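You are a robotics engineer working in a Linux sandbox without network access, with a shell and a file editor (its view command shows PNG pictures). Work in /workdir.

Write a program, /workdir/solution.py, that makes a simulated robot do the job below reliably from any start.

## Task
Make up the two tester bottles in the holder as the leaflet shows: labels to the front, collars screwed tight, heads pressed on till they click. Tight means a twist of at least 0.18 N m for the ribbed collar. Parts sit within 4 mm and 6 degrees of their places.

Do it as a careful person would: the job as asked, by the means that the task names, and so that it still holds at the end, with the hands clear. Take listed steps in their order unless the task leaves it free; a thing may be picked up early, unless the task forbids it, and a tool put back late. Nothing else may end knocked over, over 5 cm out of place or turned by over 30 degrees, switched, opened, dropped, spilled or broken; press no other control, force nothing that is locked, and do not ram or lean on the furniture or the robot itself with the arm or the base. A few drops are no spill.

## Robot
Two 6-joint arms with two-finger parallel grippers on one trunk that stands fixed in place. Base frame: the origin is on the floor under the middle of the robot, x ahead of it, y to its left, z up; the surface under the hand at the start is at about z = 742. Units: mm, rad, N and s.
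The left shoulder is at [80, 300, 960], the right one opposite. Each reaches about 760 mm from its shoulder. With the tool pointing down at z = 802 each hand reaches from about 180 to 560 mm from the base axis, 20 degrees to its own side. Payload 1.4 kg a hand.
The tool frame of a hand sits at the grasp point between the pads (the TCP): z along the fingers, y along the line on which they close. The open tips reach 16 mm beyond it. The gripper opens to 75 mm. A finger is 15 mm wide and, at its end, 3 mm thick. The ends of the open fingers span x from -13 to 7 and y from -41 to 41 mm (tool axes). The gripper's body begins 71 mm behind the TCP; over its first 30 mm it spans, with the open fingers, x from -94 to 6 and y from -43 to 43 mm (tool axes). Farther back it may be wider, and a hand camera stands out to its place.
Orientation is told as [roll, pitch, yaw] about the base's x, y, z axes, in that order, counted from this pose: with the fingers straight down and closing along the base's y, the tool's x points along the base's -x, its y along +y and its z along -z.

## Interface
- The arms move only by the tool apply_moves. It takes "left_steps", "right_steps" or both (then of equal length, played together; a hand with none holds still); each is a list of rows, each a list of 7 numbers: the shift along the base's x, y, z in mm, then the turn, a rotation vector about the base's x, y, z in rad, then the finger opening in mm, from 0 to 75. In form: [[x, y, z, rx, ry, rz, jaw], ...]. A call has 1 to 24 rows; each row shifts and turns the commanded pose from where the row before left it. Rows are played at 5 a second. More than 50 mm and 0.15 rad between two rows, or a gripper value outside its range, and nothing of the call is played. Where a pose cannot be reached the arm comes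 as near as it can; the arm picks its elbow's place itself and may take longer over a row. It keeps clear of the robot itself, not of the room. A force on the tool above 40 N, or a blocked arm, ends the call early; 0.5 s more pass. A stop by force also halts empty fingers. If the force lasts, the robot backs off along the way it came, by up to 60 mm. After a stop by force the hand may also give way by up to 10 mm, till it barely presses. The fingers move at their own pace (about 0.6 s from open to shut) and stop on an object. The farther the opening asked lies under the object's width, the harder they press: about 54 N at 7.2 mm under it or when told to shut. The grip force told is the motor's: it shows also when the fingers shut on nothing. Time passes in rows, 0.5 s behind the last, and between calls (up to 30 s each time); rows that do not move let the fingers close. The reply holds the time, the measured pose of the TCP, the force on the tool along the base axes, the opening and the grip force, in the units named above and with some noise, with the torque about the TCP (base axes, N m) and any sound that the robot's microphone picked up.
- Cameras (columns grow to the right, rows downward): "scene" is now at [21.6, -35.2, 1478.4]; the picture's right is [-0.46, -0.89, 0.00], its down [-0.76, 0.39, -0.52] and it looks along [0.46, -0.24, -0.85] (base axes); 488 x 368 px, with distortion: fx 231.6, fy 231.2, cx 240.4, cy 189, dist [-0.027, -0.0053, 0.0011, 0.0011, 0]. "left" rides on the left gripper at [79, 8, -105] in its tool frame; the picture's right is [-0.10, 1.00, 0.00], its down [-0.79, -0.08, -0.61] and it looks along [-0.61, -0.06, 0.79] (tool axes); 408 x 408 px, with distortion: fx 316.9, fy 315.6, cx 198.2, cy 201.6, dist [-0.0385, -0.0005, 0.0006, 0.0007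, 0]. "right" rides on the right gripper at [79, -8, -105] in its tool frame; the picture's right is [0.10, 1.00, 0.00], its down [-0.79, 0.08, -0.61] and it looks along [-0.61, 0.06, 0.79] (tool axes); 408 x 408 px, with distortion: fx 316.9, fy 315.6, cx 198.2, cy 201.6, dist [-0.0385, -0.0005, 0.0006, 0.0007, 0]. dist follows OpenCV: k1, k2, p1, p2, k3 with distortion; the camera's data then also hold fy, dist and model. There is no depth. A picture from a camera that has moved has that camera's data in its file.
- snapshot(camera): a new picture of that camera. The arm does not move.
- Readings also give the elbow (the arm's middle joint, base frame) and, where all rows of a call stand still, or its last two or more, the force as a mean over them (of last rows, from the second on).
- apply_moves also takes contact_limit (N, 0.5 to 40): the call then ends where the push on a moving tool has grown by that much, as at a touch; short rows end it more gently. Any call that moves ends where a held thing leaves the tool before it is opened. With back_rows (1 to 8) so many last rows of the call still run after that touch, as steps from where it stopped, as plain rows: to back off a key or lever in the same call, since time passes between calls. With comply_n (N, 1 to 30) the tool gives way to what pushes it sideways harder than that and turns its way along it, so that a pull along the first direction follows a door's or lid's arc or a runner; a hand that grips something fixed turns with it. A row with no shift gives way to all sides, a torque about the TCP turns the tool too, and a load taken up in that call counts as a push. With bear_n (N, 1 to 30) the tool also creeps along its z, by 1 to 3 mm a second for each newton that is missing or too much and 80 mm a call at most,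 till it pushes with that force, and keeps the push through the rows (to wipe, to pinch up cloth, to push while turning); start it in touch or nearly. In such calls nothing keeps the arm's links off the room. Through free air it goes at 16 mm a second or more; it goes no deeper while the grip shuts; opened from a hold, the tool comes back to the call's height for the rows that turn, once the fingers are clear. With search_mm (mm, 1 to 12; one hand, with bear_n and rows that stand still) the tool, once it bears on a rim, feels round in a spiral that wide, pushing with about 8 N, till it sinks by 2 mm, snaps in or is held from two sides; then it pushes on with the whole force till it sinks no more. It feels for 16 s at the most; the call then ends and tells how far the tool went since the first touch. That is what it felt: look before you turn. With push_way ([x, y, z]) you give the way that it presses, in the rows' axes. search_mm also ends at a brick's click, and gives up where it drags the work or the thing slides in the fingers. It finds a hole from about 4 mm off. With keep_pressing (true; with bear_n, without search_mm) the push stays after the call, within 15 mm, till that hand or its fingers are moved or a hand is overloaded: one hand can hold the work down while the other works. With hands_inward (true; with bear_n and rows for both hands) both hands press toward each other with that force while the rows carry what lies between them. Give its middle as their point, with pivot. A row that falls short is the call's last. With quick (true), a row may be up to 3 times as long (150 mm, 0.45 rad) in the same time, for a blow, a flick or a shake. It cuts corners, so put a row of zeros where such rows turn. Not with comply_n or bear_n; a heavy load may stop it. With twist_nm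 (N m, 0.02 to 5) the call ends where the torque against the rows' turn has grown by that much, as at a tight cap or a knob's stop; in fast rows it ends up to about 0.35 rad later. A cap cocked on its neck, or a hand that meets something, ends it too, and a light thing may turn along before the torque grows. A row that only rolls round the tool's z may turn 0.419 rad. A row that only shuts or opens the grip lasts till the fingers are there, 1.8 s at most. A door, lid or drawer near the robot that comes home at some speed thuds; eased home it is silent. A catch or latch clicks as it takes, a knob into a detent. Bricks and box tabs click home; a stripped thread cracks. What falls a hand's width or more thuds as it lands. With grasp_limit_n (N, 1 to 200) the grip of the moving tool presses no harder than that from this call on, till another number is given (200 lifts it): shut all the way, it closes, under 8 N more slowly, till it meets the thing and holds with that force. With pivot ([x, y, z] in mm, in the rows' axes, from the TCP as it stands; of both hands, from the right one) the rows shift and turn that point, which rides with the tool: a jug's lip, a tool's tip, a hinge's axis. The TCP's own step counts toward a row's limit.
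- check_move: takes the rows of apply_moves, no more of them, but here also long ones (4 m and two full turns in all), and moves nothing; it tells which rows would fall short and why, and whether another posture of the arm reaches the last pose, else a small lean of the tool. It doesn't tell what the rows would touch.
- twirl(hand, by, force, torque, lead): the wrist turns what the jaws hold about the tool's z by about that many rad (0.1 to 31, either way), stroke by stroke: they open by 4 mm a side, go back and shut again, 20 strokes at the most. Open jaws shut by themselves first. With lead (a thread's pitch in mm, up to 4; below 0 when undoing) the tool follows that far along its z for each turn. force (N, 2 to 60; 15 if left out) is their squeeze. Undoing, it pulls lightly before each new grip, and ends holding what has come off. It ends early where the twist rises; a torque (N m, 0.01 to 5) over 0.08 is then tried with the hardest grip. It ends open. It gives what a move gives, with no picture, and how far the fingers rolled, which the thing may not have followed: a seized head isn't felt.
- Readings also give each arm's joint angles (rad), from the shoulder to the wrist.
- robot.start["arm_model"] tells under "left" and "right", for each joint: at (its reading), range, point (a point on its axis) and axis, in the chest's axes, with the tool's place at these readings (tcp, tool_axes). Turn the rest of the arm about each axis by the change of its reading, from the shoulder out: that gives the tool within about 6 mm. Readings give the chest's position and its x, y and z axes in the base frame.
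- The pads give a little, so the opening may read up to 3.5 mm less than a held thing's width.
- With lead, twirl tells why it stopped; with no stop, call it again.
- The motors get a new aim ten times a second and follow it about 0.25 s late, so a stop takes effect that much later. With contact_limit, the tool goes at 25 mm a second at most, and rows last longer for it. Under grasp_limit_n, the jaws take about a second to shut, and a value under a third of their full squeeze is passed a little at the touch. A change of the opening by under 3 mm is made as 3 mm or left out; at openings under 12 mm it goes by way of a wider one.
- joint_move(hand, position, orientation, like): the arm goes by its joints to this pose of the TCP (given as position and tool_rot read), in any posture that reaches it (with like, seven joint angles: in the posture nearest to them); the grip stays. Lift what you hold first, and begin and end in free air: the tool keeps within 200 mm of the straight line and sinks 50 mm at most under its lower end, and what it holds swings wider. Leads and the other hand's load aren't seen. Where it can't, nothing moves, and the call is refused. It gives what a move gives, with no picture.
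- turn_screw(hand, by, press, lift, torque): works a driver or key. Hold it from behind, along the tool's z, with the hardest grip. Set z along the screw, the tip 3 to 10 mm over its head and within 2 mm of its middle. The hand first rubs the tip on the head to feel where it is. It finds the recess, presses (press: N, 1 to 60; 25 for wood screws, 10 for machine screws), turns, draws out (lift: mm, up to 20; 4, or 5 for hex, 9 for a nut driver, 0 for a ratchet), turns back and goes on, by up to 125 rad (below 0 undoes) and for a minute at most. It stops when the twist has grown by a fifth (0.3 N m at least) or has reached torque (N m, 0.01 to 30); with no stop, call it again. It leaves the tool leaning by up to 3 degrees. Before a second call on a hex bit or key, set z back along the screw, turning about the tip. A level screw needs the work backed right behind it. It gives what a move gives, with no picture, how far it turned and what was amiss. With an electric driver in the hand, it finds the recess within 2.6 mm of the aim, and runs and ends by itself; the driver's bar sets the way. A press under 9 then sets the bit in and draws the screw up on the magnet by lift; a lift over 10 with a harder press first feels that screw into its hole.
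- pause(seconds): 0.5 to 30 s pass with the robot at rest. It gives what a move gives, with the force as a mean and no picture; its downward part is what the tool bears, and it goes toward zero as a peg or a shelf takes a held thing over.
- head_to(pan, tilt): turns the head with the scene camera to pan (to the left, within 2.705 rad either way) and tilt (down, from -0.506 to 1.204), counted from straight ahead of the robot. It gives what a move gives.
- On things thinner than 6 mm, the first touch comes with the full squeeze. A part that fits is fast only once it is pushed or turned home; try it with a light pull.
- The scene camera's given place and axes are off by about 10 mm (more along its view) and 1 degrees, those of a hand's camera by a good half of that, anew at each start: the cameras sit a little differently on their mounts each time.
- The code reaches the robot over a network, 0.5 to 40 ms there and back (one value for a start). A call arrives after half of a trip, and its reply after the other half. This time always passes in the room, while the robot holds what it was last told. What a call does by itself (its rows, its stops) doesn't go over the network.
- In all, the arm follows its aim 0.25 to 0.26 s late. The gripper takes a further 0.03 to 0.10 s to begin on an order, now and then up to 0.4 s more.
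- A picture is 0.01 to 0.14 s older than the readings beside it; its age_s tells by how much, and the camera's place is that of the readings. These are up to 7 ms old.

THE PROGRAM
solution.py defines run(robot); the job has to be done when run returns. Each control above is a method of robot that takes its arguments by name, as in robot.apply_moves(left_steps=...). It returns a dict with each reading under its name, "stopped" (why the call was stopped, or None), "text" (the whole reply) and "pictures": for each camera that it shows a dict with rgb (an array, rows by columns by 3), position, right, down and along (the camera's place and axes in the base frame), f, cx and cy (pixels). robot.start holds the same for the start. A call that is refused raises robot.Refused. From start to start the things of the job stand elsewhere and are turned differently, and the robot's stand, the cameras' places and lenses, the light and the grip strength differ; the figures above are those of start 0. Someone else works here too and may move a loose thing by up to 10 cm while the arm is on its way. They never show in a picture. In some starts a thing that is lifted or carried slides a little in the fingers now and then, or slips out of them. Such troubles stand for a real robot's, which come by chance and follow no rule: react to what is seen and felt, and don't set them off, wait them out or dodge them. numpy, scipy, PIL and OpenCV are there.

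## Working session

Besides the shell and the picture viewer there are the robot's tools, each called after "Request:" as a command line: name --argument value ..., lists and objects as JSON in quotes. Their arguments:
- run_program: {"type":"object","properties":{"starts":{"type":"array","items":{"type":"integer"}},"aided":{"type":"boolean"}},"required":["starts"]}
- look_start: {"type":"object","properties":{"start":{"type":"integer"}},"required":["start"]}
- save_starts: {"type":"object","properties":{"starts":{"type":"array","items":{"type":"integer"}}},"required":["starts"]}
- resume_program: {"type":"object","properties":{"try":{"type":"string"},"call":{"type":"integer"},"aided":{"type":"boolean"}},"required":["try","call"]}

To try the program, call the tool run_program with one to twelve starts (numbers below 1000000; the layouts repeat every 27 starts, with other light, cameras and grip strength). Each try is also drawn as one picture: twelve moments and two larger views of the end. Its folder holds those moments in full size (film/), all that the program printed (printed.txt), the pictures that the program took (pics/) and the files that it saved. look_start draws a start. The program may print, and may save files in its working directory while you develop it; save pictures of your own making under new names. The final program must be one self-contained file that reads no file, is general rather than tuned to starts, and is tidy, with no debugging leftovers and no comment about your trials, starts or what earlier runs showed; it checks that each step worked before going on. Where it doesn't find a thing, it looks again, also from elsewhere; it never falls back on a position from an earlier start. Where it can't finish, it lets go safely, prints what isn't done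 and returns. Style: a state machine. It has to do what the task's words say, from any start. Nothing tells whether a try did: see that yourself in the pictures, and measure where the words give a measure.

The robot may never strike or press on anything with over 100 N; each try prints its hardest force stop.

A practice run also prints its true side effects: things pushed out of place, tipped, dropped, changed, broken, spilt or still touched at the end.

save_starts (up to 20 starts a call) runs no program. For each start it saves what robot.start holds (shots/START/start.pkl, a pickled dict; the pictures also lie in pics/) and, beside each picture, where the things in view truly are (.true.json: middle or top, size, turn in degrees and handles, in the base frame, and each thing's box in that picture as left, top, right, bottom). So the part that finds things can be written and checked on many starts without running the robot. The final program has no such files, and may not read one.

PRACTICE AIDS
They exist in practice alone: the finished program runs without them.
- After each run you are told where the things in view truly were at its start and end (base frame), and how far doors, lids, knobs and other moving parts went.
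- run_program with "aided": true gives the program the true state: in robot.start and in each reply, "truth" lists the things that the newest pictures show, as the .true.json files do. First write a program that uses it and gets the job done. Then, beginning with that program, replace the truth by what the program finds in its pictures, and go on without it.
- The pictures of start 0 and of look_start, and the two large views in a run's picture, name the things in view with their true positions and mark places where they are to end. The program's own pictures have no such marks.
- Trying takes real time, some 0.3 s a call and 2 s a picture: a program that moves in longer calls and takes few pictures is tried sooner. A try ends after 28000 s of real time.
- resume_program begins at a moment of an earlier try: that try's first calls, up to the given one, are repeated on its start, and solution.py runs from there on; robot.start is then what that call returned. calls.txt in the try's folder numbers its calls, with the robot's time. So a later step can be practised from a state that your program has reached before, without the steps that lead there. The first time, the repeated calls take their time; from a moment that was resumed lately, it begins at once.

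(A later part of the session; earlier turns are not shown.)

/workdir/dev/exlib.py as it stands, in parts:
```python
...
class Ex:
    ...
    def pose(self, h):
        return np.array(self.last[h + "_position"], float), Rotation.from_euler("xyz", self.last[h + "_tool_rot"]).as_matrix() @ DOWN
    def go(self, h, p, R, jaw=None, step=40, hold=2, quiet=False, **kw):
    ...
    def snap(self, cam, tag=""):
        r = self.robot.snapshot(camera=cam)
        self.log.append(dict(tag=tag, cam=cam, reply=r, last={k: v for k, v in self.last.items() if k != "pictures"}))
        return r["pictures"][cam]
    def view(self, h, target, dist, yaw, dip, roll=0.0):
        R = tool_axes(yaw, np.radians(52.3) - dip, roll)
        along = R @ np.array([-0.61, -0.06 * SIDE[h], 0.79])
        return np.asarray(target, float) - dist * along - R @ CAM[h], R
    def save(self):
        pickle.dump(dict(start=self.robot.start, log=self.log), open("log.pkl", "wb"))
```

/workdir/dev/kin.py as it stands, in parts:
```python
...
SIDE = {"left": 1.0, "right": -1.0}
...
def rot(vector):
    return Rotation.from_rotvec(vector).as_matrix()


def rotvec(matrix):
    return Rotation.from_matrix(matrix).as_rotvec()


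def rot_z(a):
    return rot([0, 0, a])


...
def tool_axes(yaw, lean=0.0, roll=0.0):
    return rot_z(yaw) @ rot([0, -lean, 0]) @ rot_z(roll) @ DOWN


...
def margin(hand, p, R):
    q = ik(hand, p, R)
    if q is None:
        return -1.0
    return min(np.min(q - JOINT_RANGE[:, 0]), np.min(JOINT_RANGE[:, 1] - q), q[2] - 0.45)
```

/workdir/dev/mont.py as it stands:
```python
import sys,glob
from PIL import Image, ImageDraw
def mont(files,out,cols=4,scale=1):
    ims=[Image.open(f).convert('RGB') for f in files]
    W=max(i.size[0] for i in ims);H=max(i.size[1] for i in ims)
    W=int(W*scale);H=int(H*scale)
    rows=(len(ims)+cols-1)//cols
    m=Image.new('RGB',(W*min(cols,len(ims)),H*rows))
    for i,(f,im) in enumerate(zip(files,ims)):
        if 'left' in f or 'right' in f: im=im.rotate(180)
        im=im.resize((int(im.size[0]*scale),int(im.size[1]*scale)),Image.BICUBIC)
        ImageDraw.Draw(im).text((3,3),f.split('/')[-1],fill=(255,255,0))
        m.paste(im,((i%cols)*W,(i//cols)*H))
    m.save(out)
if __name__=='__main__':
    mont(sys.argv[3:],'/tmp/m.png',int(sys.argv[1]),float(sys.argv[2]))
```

View /tmp/c.png

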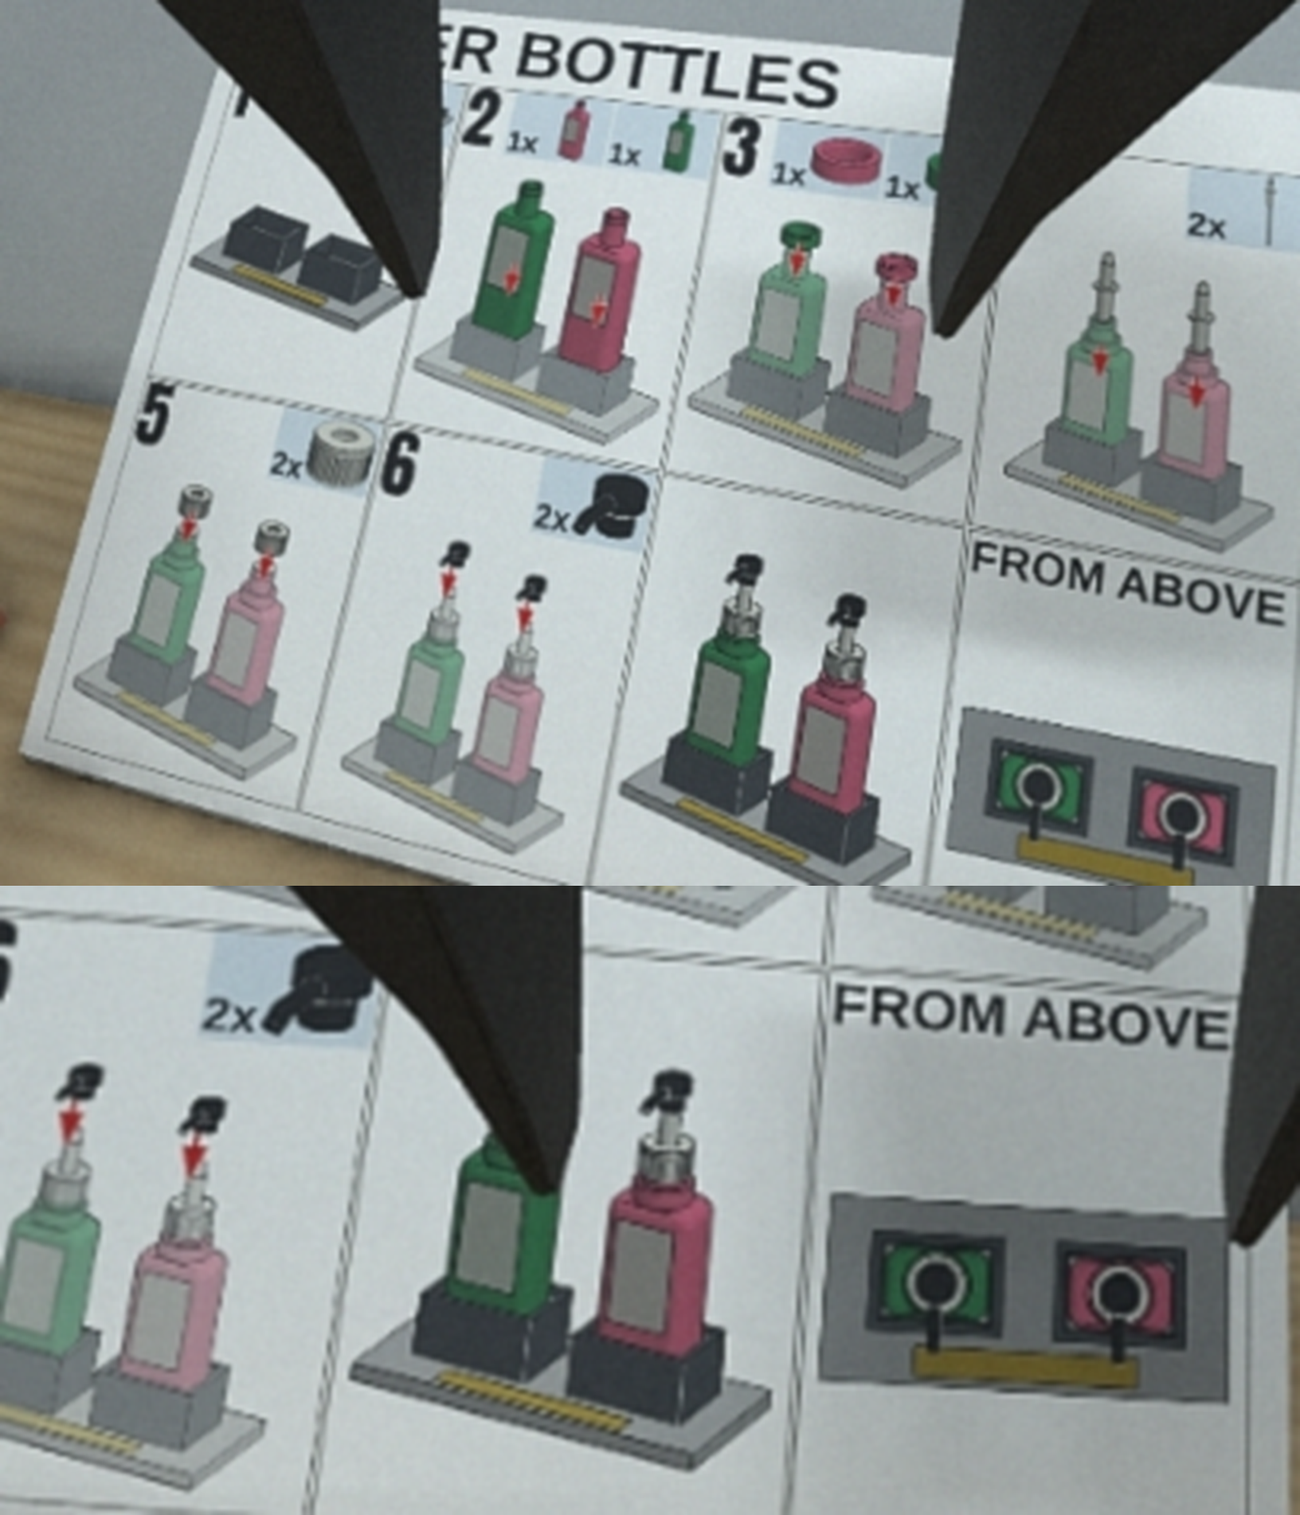

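View /tmp/m.png

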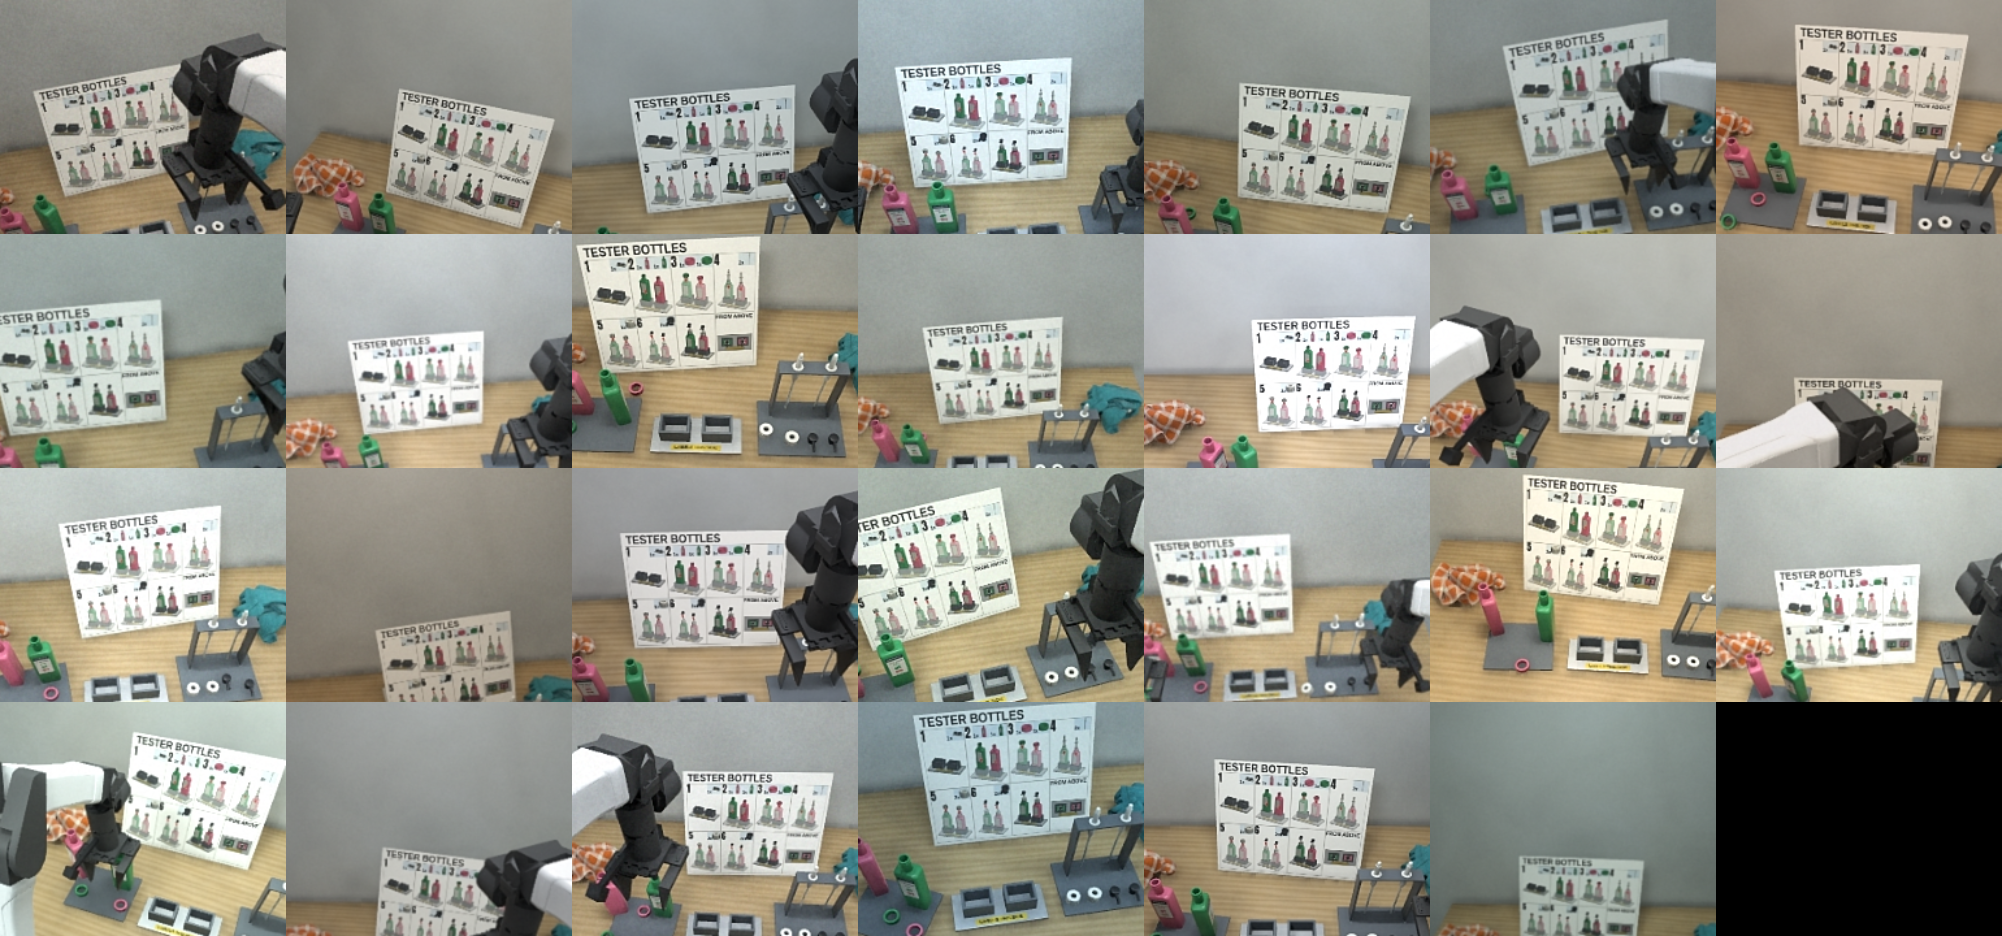

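```bash
cd /workdir/dev && cat > truecam.py <<'E'
from kin import *
import pickle,sys,json
from scipy.optimize import least_squares
def camRP(pic):
    R=np.array([pic['right'],pic['down'],pic['along']]).T
    u,_,v=np.linalg.svd(R)
    return u@v,np.array(pic['position'],float)
def proj(pic,R,p,X):
    Y=(np.asarray(X,float)-p)@R
    x,y=Y[...,0]/Y[...,2],Y[...,1]/Y[...,2]
    k1,k2,p1,p2,k3=pic['dist'];r=x*x+y*y;f=1+k1*r+k2*r*r
    return np.stack([pic['cx']+pic['f']*(x*f+2*p1*x*y+p2*(r+2*x*x)),pic['cy']+pic['fy']*(y*f+p1*(r+2*y*y)+2*p2*x*y)],-1)
SG=np.array([[a,b,c] for a in(-.5,.5) for b in(-.5,.5) for c in(-.5,.5)])
def truecam(pic,things,verbose=False):
    R0,p0=camRP(pic)
    T=[t for t in things if 'box' in t and 'yaw' in t and t.get('tilt',0)==0 and 'leaflet' not in t['name']]
    if len(T)<2: return None
    C=[SG*t['size']@rot_z(np.radians(t['yaw'])).T+t['centre'] for t in T]
    B=np.array([t['box'] for t in T],float)
    W=pic['rgb'].shape[1]
    ok=(B>-30)&(B<W+30)
    def res(x):
        R=rot(x[:3])@R0;p=p0+x[3:]
        o=[]
        for c in C:
            u=proj(pic,R,p,c);o.append([*u.min(0),*u.max(0)])
        return np.r_[((np.array(o)-B)*ok).ravel(),x[3:]/30,x[:3]/.2]
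    s=least_squares(res,np.zeros(6),loss='soft_l1',x_scale=[.01]*3+[3]*3)
    if verbose:
        for t,r in zip(T,s.fun[:-6].reshape(-1,4)): print('   ',t['name'],r.round(1))
    return rot(s.x[:3])@R0,p0+s.x[3:],np.median(abs(s.fun[:-6][ok.ravel()])),int(ok.sum())
if __name__=='__main__':
    d=pickle.load(open(sys.argv[1]+'/log.pkl','rb'))
    for i,l in enumerate(d['log']):
        h=l['cam'];pic=l['reply']['pictures'][h];tr=l['reply']['truth']
        if i==0: print(type(tr),str(tr)[:300])
        o=truecam(pic,tr['things'] if isinstance(tr,dict) else tr)
        if o is None: continue
        R,p,e,n=o;R0,p0=camRP(pic)
        tcp=np.array(l['last'][h+'_position']);dR=R@R0.T
        print(l['tag'],h,'n',n,'e %.2f'%e,'rot',np.degrees(rotvec(dR)).round(1),'cam',(p-p0).round(1),'tcp',(p+dR@(tcp-p0)-tcp).round(1),np.delete(l['last'][h+'_joint angles'],2))
E
python3 truecam.py ../runs/004_start3; cat > t2.py <<'E'
from truecam import *
for s in range(30):
    d=pickle.load(open(f'../shots/{s}/start.pkl','rb'))
    out=f'{s}'
    for h in ('left','right','scene'):
        pic=d['pictures'][h]
        o=truecam(pic,json.load(open(f'../shots/{s}/pics/000_{h}.true.json'))['things'])
        if o is None or o[3]<16: out+=' '*45;continue
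        R,p,e,n=o;R0,p0=camRP(pic);dR=R@R0.T
        tcp=np.array(d[h+'_position']) if h!='scene' else p0
        out+=f" | {h[0]} {n} {e:.2f} {np.degrees(rotvec(dR)).round(1)} {(p+dR@(tcp-p0)-tcp).round(0)}"
    print(out)
E
python3 t2.py
```

```text
<class 'list'> [{'name': 'green bottle', 'centre': [513.0, 99.0, 837.0], 'size': [56.0, 38.0, 160.0], 'yaw': -90.0, 'tilt': 0, 'foot_top_z': [757.0, 917.0]}, {'name': 'green neck ring', 'centre': [457.0, 159.0, 763.0], 'size': [37.0, 35.0, 12.0], 'yaw': 156.0, 'tilt': 0, 'foot_top_z': [757.0, 769.0]}, {'name': 'pi
0                                              | r 44 4.71 [ 7.6 10.1  1.3] [ 48. -39.  66.] | s 36 1.04 [ 0.3  1.8 -0.6] [19.  7. 30.]
1 | l 20 3.30 [-0.2  8.8  0.9] [-13.  28. 102.] | r 20 5.32 [  7.  -13.7  22.8] [ -20. -171.    8.] | s 44 1.77 [0.4 2.8 0.3] [40. -1. 28.]
2 | l 24 3.70 [ 0.1  4.3 -2.2] [-1. 23. 41.] | r 36 5.28 [ 1.1 -7.9  4.4] [-68. -18.  27.] | s 48 1.48 [1.1 0.4 1.2] [ 15. -17.  12.]
3 | l 16 3.91 [ -5.2  -7.7 -33.8] [50. 84. 27.] | r 28 7.44 [ 20.4 -34.1  21.2] [-85. -71. -30.] | s 44 0.95 [0.4 0.8 0.4] [11.  3. -2.]
4 | l 20 1.35 [-6.8  3.7 -4.5] [-7. 23.  4.] | r 24 4.71 [-12.2  -1.4  -4.2] [-13.  25.  55.] | s 52 1.80 [ 0.2  2.4 -0.2] [31.  2. 24.]
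5                                              | r 32 27.56 [2.1 4.6 9.8] [-67.  30. 216.] | s 44 1.03 [2.9 1.7 0.8] [ -7. -34.  44.]
6 | l 16 0.85 [5.  0.6 2.9] [ -3. -14.  20.] | r 24 1.51 [-11.1 -13.   -2.5] [-142.   56.   22.] | s 44 1.14 [ 0.3  3.1 -1.4] [24.  1. 64.]
7 | l 16 3.25 [12.5  0.7  7.7] [-82. -60. 180.] | r 40 5.31 [ 2.9 -6.5  6. ] [-49. -20.  41.] | s 48 1.35 [ 1.5 -0.2  0.3] [ -6. -13.  21.]
8 | l 16 2.30 [3.5 7.9 6.8] [ 17. -32.  76.] | r 36 3.01 [5.6 1.6 2.8] [-16. -12.  22.] | s 36 0.95 [ 0.3  2.4 -0.6] [30.  2. 34.]
9                                              | r 20 2.31 [-18.7 -32.   -3.1] [-237.   59.  -34.] | s 48 1.23 [0.1 3.2 0.4] [26.  3. 18.]
10 | l 20 3.58 [4.7 0.9 2.8] [-15. -11.  27.] | r 16 13.17 [-45.   14.   -1.2] [-86. 181. 477.] | s 44 1.07 [-0.3  2.8 -0.1] [ 4. 12. 42.]
11 | l 16 3.88 [-1.8 -2.6 -3.4] [-14.  66.  45.] | r 16 1.68 [-3.3 -5.1 -6.4] [-63.  16.  34.] | s 44 1.58 [ 1.4  2.7 -0.7] [ 18. -22.  38.]
12 | l 40 8.29 [  4.1 -30.4  -4.1] [-132.  -21.  -98.] | r 20 7.47 [-11.2   6.7 -16.5] [-89.  25. 170.] | s 48 1.47 [0.6 2.4 1.6] [16. -5. 40.]
13 | l 48 4.87 [  3.  -25.7   1. ] [-122.  -15.  -88.] | r 20 3.28 [ 13.1 -34.2  29.7] [ -23. -260. -158.] | s 52 1.27 [ 0.8  3.9 -0.2] [ 34. -15.  44.]
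14 | l 20 2.88 [  3.9 -13.9   2.6] [-77. -28. -10.] | r 24 2.21 [-18.7  13.5 -14.7] [-10. 136. 248.] | s 48 1.22 [-0.3  2.2 -0.2] [23. -9. 46.]
15                                              | r 20 0.90 [ -7.   -2.9 -14.5] [-53. 118.  18.] | s 48 1.39 [ 0.8  1.  -0.5] [-6. -9. 23.]
16 | l 20 3.37 [-11.9  -1.4  -7.5] [-10. 114. -11.] | r 40 4.19 [6.9 2.1 3.2] [ 12. -52.  50.] | s 48 1.51 [ 1.9  4.1 -0. ] [ 23. -10.  29.]
17 | l 16 4.43 [-15.   -3.2   0.9] [-42.  86. -13.] | r 40 3.98 [4.7 4.6 6.4] [-17. -52.  35.] | s 44 1.42 [-0.1  1.4 -0.4] [ -2. -11.  31.]
18 | l 24 5.24 [ -2.6  25.  -10.1] [ 30.  26. 157.] | r 28 8.52 [ 1.4 -3.3  2.7] [-88. -20.  88.] | s 44 0.76 [-1.3 -0.3 -1.7] [-11.  29.   9.]
19 | l 16 1.64 [ 1.3 -0.2 -2.3] [-11. -13.  21.]                                              | s 40 1.10 [0.2 3.4 0.2] [ 22. -13.  22.]
20 | l 24 2.76 [ 2.3 12.3 -0.9] [30.  5. 97.] | r 36 4.61 [ 3.5 -4.8  1.2] [-24. -30.  35.] | s 52 1.13 [1.1 2.9 1.6] [ 38. -12.  31.]
21 | l 24 6.10 [-13.1 -20.9 -11.5] [-69.  43.  -3.] | r 24 9.35 [ 6.3 -5.4  0.1] [-25. -29.  27.] | s 52 1.44 [-0.1  2.1 -0.8] [ 4. 16. 20.]
22 | l 20 5.43 [ -9.8   1.4 -11.7] [ -4. 126.  25.] | r 44 7.08 [10.7 11.8  0.8] [ 54. -52.  51.] | s 40 1.78 [0.6 1.5 0.1] [14. -9. 40.]
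23 | l 40 7.98 [  6.2 -30.5  -0.2] [-143.  -20.  -99.] | r 24 6.18 [-29.2   0.7 -19.4] [-110.  126.  132.] | s 48 0.97 [ 1.   2.3 -0.1] [ 32. -12.  41.]
24 | l 24 3.77 [-2.4 -7.3  1.9] [-29.  14.  -8.] | r 16 6.04 [16.5 33.2  2.6] [ 212. -132.   58.] | s 48 1.58 [ 1.5  1.6 -0.2] [ 10. -23.   8.]
25 | l 24 3.25 [-4.8 -3.2 -1.3] [-44.  50.  16.] | r 32 10.98 [ 5.7 -9.7  9.9] [-97. -78.  49.] | s 52 1.16 [0.4 1.3 0.7] [ 9.  6. 30.]
26 | l 16 13.29 [ 8.5 12.2  9.5] [-69.  -5. 181.] | r 16 10.45 [-13.8 -27.3  18. ] [-118. -109.   77.] | s 48 1.10 [3.2 0.9 0.9] [ -3. -24.  32.]
27                                              | r 44 5.11 [5.7 7.5 1.2] [ 46. -24.  76.] | s 40 0.85 [1.4 1.6 0.4] [  6. -22.  47.]
28                                              | r 36 4.64 [ -1.2 -12.8   0.6] [-54.   5. -23.] | s 32 1.09 [-0.9 -0.1 -0.9] [10. 31. 31.]
29 | l 20 1.96 [ 3.8 -0.9 -0.5] [-18. -10.  29.] | r 20 2.75 [-6.8 -7.9 -4.6] [-79.  34.  23.] | s 44 0.94 [0.8 0.9 0.8] [ 13. -24.  25.]
```

```bash
cd /workdir/dev && cat > e2.py <<'E'
def run(robot):
    e = Ex(robot)
    T = {t["name"]: t for t in robot.start["truth"]}
    pb = T["pump board"]; a = np.radians(pb["yaw"] + 90)
    H = np.array(pb["centre"]) - rot_z(a) @ [30, -255, 0]; H[2] = pb["foot_top_z"][0]
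    rng = np.random.default_rng(int(H[0]))
    park = {h: (np.array([250, 400 * SIDE[h], 1030.0]), tool_axes(0, 0.3)) for h in SIDE}
    try:
        for h in SIDE:
            p, R = e.cmd[h]
            e.go(h, [p[0] - 20, p[1], max(p[2], 970)], tool_axes(0, 0.15))
            e.go(h, *park[h])
        e.snap("scene", "scene")
        for h in SIDE:
            for j in (75, 60, 45, 30, 15, 0):
                e.go(h, [480, 350 * SIDE[h], 1200], tool_axes(0, 1.2), jaw=j, hold=5, quiet=True); e.snap(h, "jaw")
            e.go(h, *park[h], jaw=75)
            n = 0
            az = np.arctan2(H[1] - 300 * SIDE[h], H[0] - 60)
            e.go(h, [300, 300 * SIDE[h], 1030], tool_axes(az, 0.3))
            while n < 24:
                p, R = e.view(h, H + rng.normal(0, 20, 3) + [0, 0, 70], rng.uniform(230, 400), az + rng.uniform(-0.8, 0.8), rng.uniform(0.25, 1.0), rng.normal(0, 0.3))
                q = rot_z(-a) @ (p - H)
                if margin(h, p, R) < 0.1 or q[2] < 100 or (q[0] > -60 and q[2] < 230): continue
                p0, R0 = e.cmd[h]
                if min(margin(h, p0 + t * (p - p0), rot(t * rotvec(R @ R0.T)) @ R0) for t in np.linspace(0, 1, 10)) < 0.05: continue
                e.go(h, p, R, hold=3, quiet=True); e.snap(h, "holder"); n += 1
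                if np.linalg.norm(e.pose(h)[0] - p) > 8:
                    print("short", e.last["text"]); e.cmd[h] = e.pose(h)
            e.go(h, [300, 300 * SIDE[h], 1030], tool_axes(az, 0.3))
            e.go(h, *park[h])
    finally:
        e.save()
E
cat kin.py exlib.py e2.py > ../solution.py
```

```text
(no output)
```

Request:
run_program --starts '[3,9,18,6]' --aided true

```text
start 3: the program ran to its end; ended at 155 s after 133 calls; force stops 0; side effects: none; picture: runs/005_start3/film.png
truly, at the start (base frame, mm): green bottle middle [513.0, 99.0, 837.0], turned -90.0 degrees; green neck ring middle [457.0, 159.0, 763.0], turned 156.0 degrees; pump middle [523.0, -308.0, 862.0], turned -90.0 degrees; pink bottle middle [513.0, 199.0, 837.0], turned -90.0 degrees; pink neck ring middle [415.0, 93.0, 763.0], turned -1.0 degrees; ribbed collar middle [435.0, -264.0, 767.0], turned -90.0 degrees; pump head middle [422.0, -366.0, 768.0], turned -90.0 degrees; ribbed collar middle [435.0, -316.0, 767.0], turned -90.0 degrees; pump head middle [421.0, -416.0, 768.0], turned -90.0 degrees; pump board middle [475.0, -343.0, 833.0], turned -90.0 degrees; bottle board middle [473.0, 149.0, 753.0], turned -90.0 degrees; bottle holder middle [443.0, -83.0, 775.0], turned -89.0 degrees; orange towel middle [667.0, 377.0, 775.0], its own corners [[717.0, 260.0, 750.0], [622.0, 385.0, 752.0], [707.0, 418.0, 786.0], [704.0, 301.0, 791.0]], 17% lying open; teal t-shirt middle [704.0, -541.0, 777.0], its own corners (two of the hem, then the upper outer ends) [[768.0, -558.0, 750.0], [737.0, -471.0, 750.0], [706.0, -445.0, 750.0], [750.0, -622.0, 750.0]], the middle of its top edge [604.0, -523.0, 751.0], 20% lying open; tester leaflet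 middle [751.0, -16.0, 881.0], turned -90.0 degrees
truly, at the end (base frame, mm): green bottle middle [513.0, 99.0, 837.0], turned -90.0 degrees; green neck ring middle [457.0, 159.0, 763.0], turned 156.0 degrees; pump middle [523.0, -308.0, 862.0], turned -90.0 degrees; pink bottle middle [513.0, 199.0, 837.0], turned -90.0 degrees; pink neck ring middle [415.0, 93.0, 763.0], turned -1.0 degrees; pump middle [522.0, -378.0, 862.0], turned -90.0 degrees; ribbed collar middle [435.0, -264.0, 767.0], turned -90.0 degrees; pump head middle [422.0, -366.0, 768.0], turned -90.0 degrees; ribbed collar middle [435.0, -316.0, 767.0], turned -90.0 degrees; pump head middle [421.0, -416.0, 768.0], turned -90.0 degrees; pump board middle [475.0, -343.0, 833.0], turned -90.0 degrees; bottle board middle [473.0, 149.0, 753.0], turned -90.0 degrees
go left [380. 300. 970.] err [-0.1  1.3 -0.6] [-0.    0.11  0.11] m 0.37 F [0.4, -0.3, -1.4] 75.0 None []
go left [ 250.  400. 1030.] err [-1.2  3.4  0.4] [0.27 0.11 0.08] m 0.23 F [0.4, 1.0, 1.5] 75.0 None []
go right [ 379. -301.  970.] err [ 1.5 -1.7 -1.7] [0.11 0.23 0.02] m 0.37 F [-0.4, 0.0, -1.0] 75.0 None []
go right [ 250. -400. 1030.] err [-1.  -1.2  0.8] [-0.11 -0.11 -0.15] m 0.23 F [1.8, -0.6, 0.5] 75.0 None []
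go left [ 250.  400. 1030.] err [ 0.6 -0.3 -0.8] [-0.16 -0.29  0.12] m 0.23 F [1.3, -0.4, 1.1] 75.0 None []
go left [ 300.  300. 1030.] err [-1.2 -0.2 -0.4] [ 0.23 -0.31  0.02] m 0.2 F [0.9, 0.5, -0.9] 75.0 None []
go left [ 300.  300. 1030.] err [ 1.3 -1.7 -1. ] [0.04 0.2  0.27] m 0.2 F [-2.4, -1.4, -2.8] 75.0 None []
go left [ 250.  400. 1030.] err [-1.2 -2.6 -1.4] [-0.22  0.17 -0.18] m 0.23 F [0.9, 1.2, -0.3] 75.0 None []
go right [ 250. -400. 1030.] err [ 0.6 -2.2 -1.7] [-0.   -0.29 -0.23] m 0.23 F [1.8, -0.1, 1.7] 74.7 None []
go right [ 300. -300. 1030.] err [-0.3  0.4 -1.8] [-0.08  0.15  0.04] m 0.25 F [-1.8, 0.7, -1.3] 74.7 None []
go right [ 300. -300. 1030.] err [ 0.9 -2.3 -0.8] [-0.3   0.43 -0.27] m 0.25 F [0.0, 0.6, -1.5] 74.7 None []
go right [ 250. -400. 1030.] err [ 0.4 -2.3 -1.2] [-0.16  0.06  0.06] m 0.23 F [-0.6, 0.3, -0.3] 74.7 None []

start 9: the program ran to its end; ended at 150 s after 133 calls; force stops 0; side effects: none; picture: runs/005_start9/film.png
truly, at the start (base frame, mm): green bottle middle [527.0, 227.0, 832.0], turned 18.0 degrees; green neck ring middle [493.0, 358.0, 758.0], turned -84.0 degrees; pump middle [537.0, -184.0, 857.0], turned -92.0 degrees; pink bottle middle [551.0, 331.0, 832.0], turned -92.0 degrees; pink neck ring middle [616.0, 202.0, 750.0], turned -133.0 degrees; pump middle [534.0, -254.0, 857.0], turned -92.0 degrees; ribbed collar middle [471.0, -129.0, 762.0], turned -159.0 degrees; pump head middle [434.0, -238.0, 763.0], turned -92.0 degrees; ribbed collar middle [449.0, -189.0, 762.0], turned -92.0 degrees; pump head middle [432.0, -288.0, 763.0], turned -92.0 degrees; bottle board middle [509.0, 283.0, 748.0], turned -92.0 degrees; pump board middle [488.0, -217.0, 828.0], turned -92.0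 degrees
truly, at the end (base frame, mm): green bottle middle [527.0, 227.0, 832.0], turned 18.0 degrees; green neck ring middle [493.0, 358.0, 758.0], turned -84.0 degrees; pump middle [537.0, -184.0, 857.0], turned -92.0 degrees; pink bottle middle [551.0, 331.0, 832.0], turned -92.0 degrees; pink neck ring middle [616.0, 202.0, 750.0], turned -133.0 degrees; pump middle [534.0, -254.0, 857.0], turned -92.0 degrees; ribbed collar middle [471.0, -129.0, 762.0], turned -159.0 degrees; pump head middle [434.0, -238.0, 763.0], turned -92.0 degrees; ribbed collar middle [449.0, -189.0, 762.0], turned -92.0 degrees; pump head middle [432.0, -288.0, 763.0], turned -92.0 degrees; bottle board middle [509.0, 283.0, 748.0], turned -92.0 degrees; pump board middle [488.0, -217.0, 828.0], turned -92.0 degrees
go left [ 242.  458. 1031.] err [-0.8  0.3 -1.2] [ 0.17  0.23 -0.09] m 0.12 F [1.5, 0.6, 1.9] 75.0 None []
go left [ 250.  400. 1030.] err [-0.7  0.6 -1.8] [ 0.    0.17 -0.29] m 0.23 F [2.2, 0.7, 2.5] 75.0 None []
go right [ 238. -463. 1030.] err [-1.9  0.  -0.2] [-0.11  0.29 -0.13] m 0.11 F [0.9, -1.3, 0.8] 75.0 None []
go right [ 250. -400. 1030.] err [-2.3 -0.7  1.8] [0.16 0.11 0.05] m 0.23 F [2.2, -0.9, 1.6] 75.0 None []
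go left [ 250.  400. 1030.] err [-0.3 -2.1 -4.3] [-0.22 -0.23  0.05] m 0.23 F [0.1, -0.8, -0.5] 75.0 None []
go left [ 300.  300. 1030.] err [-1.1  3.7  0.3] [-0.09 -0.14 -0.03] m 0.24 F [-2.4, 0.2, -0.8] 75.0 None []
go left [ 300.  300. 1030.] err [ 1.9  2.2 -2.4] [-0.18  0.12 -0.15] m 0.24 F [-0.6, 1.0, -1.4] 75.0 None []
go left [ 250.  400. 1030.] err [ 0.5 -1.   0.6] [ 0.05 -0.11 -0.27] m 0.23 F [-0.9, -0.7, -1.0] 75.0 None []
go right [ 250. -400. 1030.] err [0.6 1.6 0.2] [ 0.22 -0.29 -0.22] m 0.23 F [-0.7, -0.6, 1.1] 75.0 None []
go right [ 300. -300. 1030.] err [-1.5 -0.4  1.1] [ 0.06 -0.25 -0.12] m 0.22 F [-0.9, -0.4, -0.3] 75.0 None []
go right [ 300. -300. 1030.] err [ 0.7 -0.3 -1.5] [-0.07  0.09 -0.48] m 0.22 F [0.3, 0.2, -1.3] 75.0 None []
go right [ 250. -400. 1030.] err [ 1.1 -0.2  0. ] [0. 0. 0.] m 0.23 F [0.1, 0.2, 0.5] 75.0 None []

start 18: the program ran to its end; ended at 161 s after 133 calls; force stops 0; side effects: none; picture: runs/005_start18/film.png
truly, at the start (base frame, mm): green bottle middle [599.0, 212.0, 834.0], turned -95.0 degrees; green neck ring middle [530.0, 351.0, 760.0], turned 97.0 degrees; pump middle [587.0, -204.0, 859.0], turned -93.0 degrees; pink bottle middle [607.0, 312.0, 834.0], turned -95.0 degrees; pink neck ring middle [534.0, 198.0, 760.0], turned 57.0 degrees; pump middle [583.0, -274.0, 859.0], turned -93.0 degrees; ribbed collar middle [487.0, -122.0, 762.0], turned -7.0 degrees; pump head middle [483.0, -257.0, 765.0], turned -93.0 degrees; ribbed collar middle [481.0, -189.0, 764.0], turned -179.0 degrees; pump head middle [480.0, -307.0, 765.0], turned -93.0 degrees; pump board middle [537.0, -236.0, 830.0], turned -93.0 degrees; bottle board middle [563.0, 265.0, 750.0], turned -95.0 degrees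; bottle holder middle [521.0, 20.0, 772.0], turned -93.0 degrees; teal t-shirt middle [745.0, -457.0, 774.0], its own corners (two of the hem, then the upper outer ends) [[807.0, -478.0, 748.0], [783.0, -390.0, 748.0], [755.0, -361.0, 747.0], [785.0, -541.0, 747.0]], the middle of its top edge [647.0, -430.0, 748.0], 20% lying open; orange towel middle [781.0, 462.0, 773.0], its own corners [[822.0, 341.0, 748.0], [737.0, 473.0, 750.0], [825.0, 500.0, 784.0], [812.0, 382.0, 789.0]], 17% lying open
truly, at the end (base frame, mm): green bottle middle [599.0, 212.0, 834.0], turned -95.0 degrees; green neck ring middle [530.0, 351.0, 760.0], turned 97.0 degrees; pump middle [587.0, -204.0, 859.0], turned -93.0 degrees; pink bottle middle [607.0, 312.0, 834.0], turned -95.0 degrees; pink neck ring middle [534.0, 198.0, 760.0], turned 57.0 degrees; pump middle [583.0, -274.0, 859.0], turned -93.0 degrees; ribbed collar middle [487.0, -122.0, 762.0], turned -7.0 degrees; pump head middle [483.0, -257.0, 765.0], turned -93.0 degrees; ribbed collar middle [481.0, -189.0, 764.0], turned -179.0 degrees; pump head middle [480.0, -307.0, 765.0], turned -93.0 degrees; pump board middle [537.0, -236.0, 830.0], turned -93.0 degrees; bottle board middle [563.0, 265.0, 750.0], turned -95.0 degrees
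go left [379. 302. 970.] err [-1.  -0.8 -1.1] [ 0.    0.29 -0.11] m 0.37 F [-0.2, -0.4, -0.3] 74.9 None []
go left [ 250.  400. 1030.] err [ 0.3 -0.3  0.5] [ 0.22 -0.11  0.07] m 0.23 F [2.4, 1.6, 2.2] 74.9 None []
go right [ 379. -301.  970.] err [-1.  -0.5 -0.7] [-0.11  0.29 -0.02] m 0.37 F [0.0, 0.1, -2.2] 74.9 None []
go right [ 250. -400. 1030.] err [0.6 0.6 0.9] [-0.27 -0.   -0.08] m 0.23 F [-0.3, 0.0, 0.4] 74.9 None []
go left [ 250.  400. 1030.] err [ 1.   0.3 -0.2] [-0.05 -0.34  0.27] m 0.23 F [2.3, -0.2, 1.5] 74.9 None []
go left [ 300.  300. 1030.] err [-1.8 -0.9 -1.8] [-0.15 -0.04  0.14] m 0.24 F [-2.2, -1.2, -1.5] 74.9 None []
go left [ 300.  300. 1030.] err [-0.4  0.   1.4] [-0.06 -0.1   0.4 ] m 0.24 F [1.9, 0.2, 2.0] 74.9 None []
go left [ 250.  400. 1030.] err [-0.2  1.   0. ] [-0.22 -0.12  0.22] m 0.23 F [1.4, 1.4, 1.8] 74.9 None []
go right [ 250. -400. 1030.] err [-0.2  0.4 -1.1] [0.38 0.   0.12] m 0.23 F [1.2, -0.4, 1.0] 74.9 None []
go right [ 300. -300. 1030.] err [-1.5  1.  -2.8] [ 0.09  0.06 -0.18] m 0.23 F [-0.9, 0.5, -1.7] 74.9 None []
go right [ 300. -300. 1030.] err [ 0.9  4.7 -0.1] [-0.31 -0.22 -0.05] m 0.23 F [1.9, -0.2, -0.2] 74.9 None []
go right [ 250. -400. 1030.] err [ 0.4  1.8 -0.8] [-0.11 -0.11  0.25] m 0.23 F [0.5, 0.0, -0.4] 74.9 None []

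start 6: the program ran to its end; ended at 153 s after 133 calls; force stops 0; side effects: none; picture: runs/005_start6/film.png
truly, at the start (base frame, mm): green bottle middle [579.0, 113.0, 833.0], turned -106.0 degrees; green neck ring middle [489.0, 258.0, 757.0], turned 74.0 degrees; pump middle [502.0, -283.0, 858.0], turned -104.0 degrees; pink bottle middle [606.0, 209.0, 833.0], turned -106.0 degrees; pink neck ring middle [546.0, 184.0, 759.0], turned -108.0 degrees; pump middle [485.0, -351.0, 858.0], turned -104.0 degrees; ribbed collar middle [415.0, -222.0, 763.0], turned 71.0 degrees; pump head middle [390.0, -317.0, 764.0], turned -104.0 degrees; ribbed collar middle [414.0, -271.0, 763.0], turned -104.0 degrees; pump head middle [378.0, -365.0, 764.0], turned -104.0 degrees; pump board middle [447.0, -306.0, 829.0], turned -104.0 degrees; bottle board middle [554.0, 172.0, 749.0], turned -106.0 degrees
truly, at the end (base frame, mm): green bottle middle [579.0, 113.0, 833.0], turned -106.0 degrees; green neck ring middle [489.0, 258.0, 757.0], turned 74.0 degrees; pump middle [502.0, -283.0, 858.0], turned -104.0 degrees; pink bottle middle [606.0, 209.0, 833.0], turned -106.0 degrees; pink neck ring middle [546.0, 184.0, 759.0], turned -108.0 degrees; pump middle [485.0, -351.0, 858.0], turned -104.0 degrees; ribbed collar middle [415.0, -222.0, 763.0], turned 71.0 degrees; pump head middle [390.0, -317.0, 764.0], turned -104.0 degrees; ribbed collar middle [414.0, -271.0, 763.0], turned -104.0 degrees; pump head middle [378.0, -365.0, 764.0], turned -104.0 degrees; pump board middle [447.0, -306.0, 829.0], turned -104.0 degrees
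go left [ 287.  300. 1032.] err [ 0.   0.5 -1.2] [0.17 0.29 0.14] m 0.14 F [2.2, -0.5, 2.0] 75.2 None []
go left [ 250.  400. 1030.] err [-2.2 -1.8 -0.2] [0.22 0.23 0.3 ] m 0.23 F [0.9, 0.9, 2.3] 75.2 None []
go right [ 206. -491. 1031.] err [-0.3 -0.5 -0.1] [-0.11  0.17 -0.42] m 0.09 F [2.0, -2.1, 1.4] 75.2 None []
go right [ 250. -400. 1030.] err [-2.2 -2.1 -1. ] [ 0.27 -0.    0.08] m 0.23 F [0.4, -0.3, 0.9] 75.2 None []
go left [ 250.  400. 1030.] err [-0.2 -1.4  0.1] [-0.11 -0.23 -0.15] m 0.23 F [-0.9, -0.8, 0.0] 74.4 None []
go left [ 300.  300. 1030.] err [ 0.6  0.9 -1.2] [ 0.08 -0.07  0.38] m 0.22 F [-1.9, 0.3, -2.0] 74.4 None []
go left [ 300.  300. 1030.] err [ 2.7 -1.5 -0.4] [ 0.   -0.   -0.05] m 0.22 F [2.0, 0.3, 1.4] 74.4 None []
go left [ 250.  400. 1030.] err [ 0.2 -1.9  2.3] [-0.11  0.   -0.15] m 0.23 F [0.5, -0.7, -0.6] 74.4 None []
go right [ 250. -400. 1030.] err [-1.8  0.8 -1.7] [ 0.11 -0.11 -0.08] m 0.23 F [0.6, 0.1, 1.6] 74.4 None []
go right [ 300. -300. 1030.] err [ 0.2 -1.4  0.7] [ 0.13  0.21 -0.22] m 0.25 F [-0.8, 0.5, -1.3] 74.4 None []
go right [ 300. -300. 1030.] err [2.5 1.5 0.5] [ 0.02 -0.25 -0.26] m 0.25 F [-1.9, -0.9, -2.2] 74.4 None []
go right [ 250. -400. 1030.] err [-0.4  1.4  0.7] [-0.    0.06  0.11] m 0.23 F [0.7, -0.8, 0.8] 74.4 None []
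```

```bash
cd /workdir; python3 dev/mont.py 6 0.8 $(ls runs/005_start3/pics/*right.png | sed -n '2,13p') $(ls runs/005_start9/pics/*right.png | sed -n '2p;7,11p') $(ls runs/005_start18/pics/*left.png | sed -n '2p;7,11p') $(ls runs/005_start6/pics/*left.png | sed -n '2p;7,11p')
```

```text
(no output)
```

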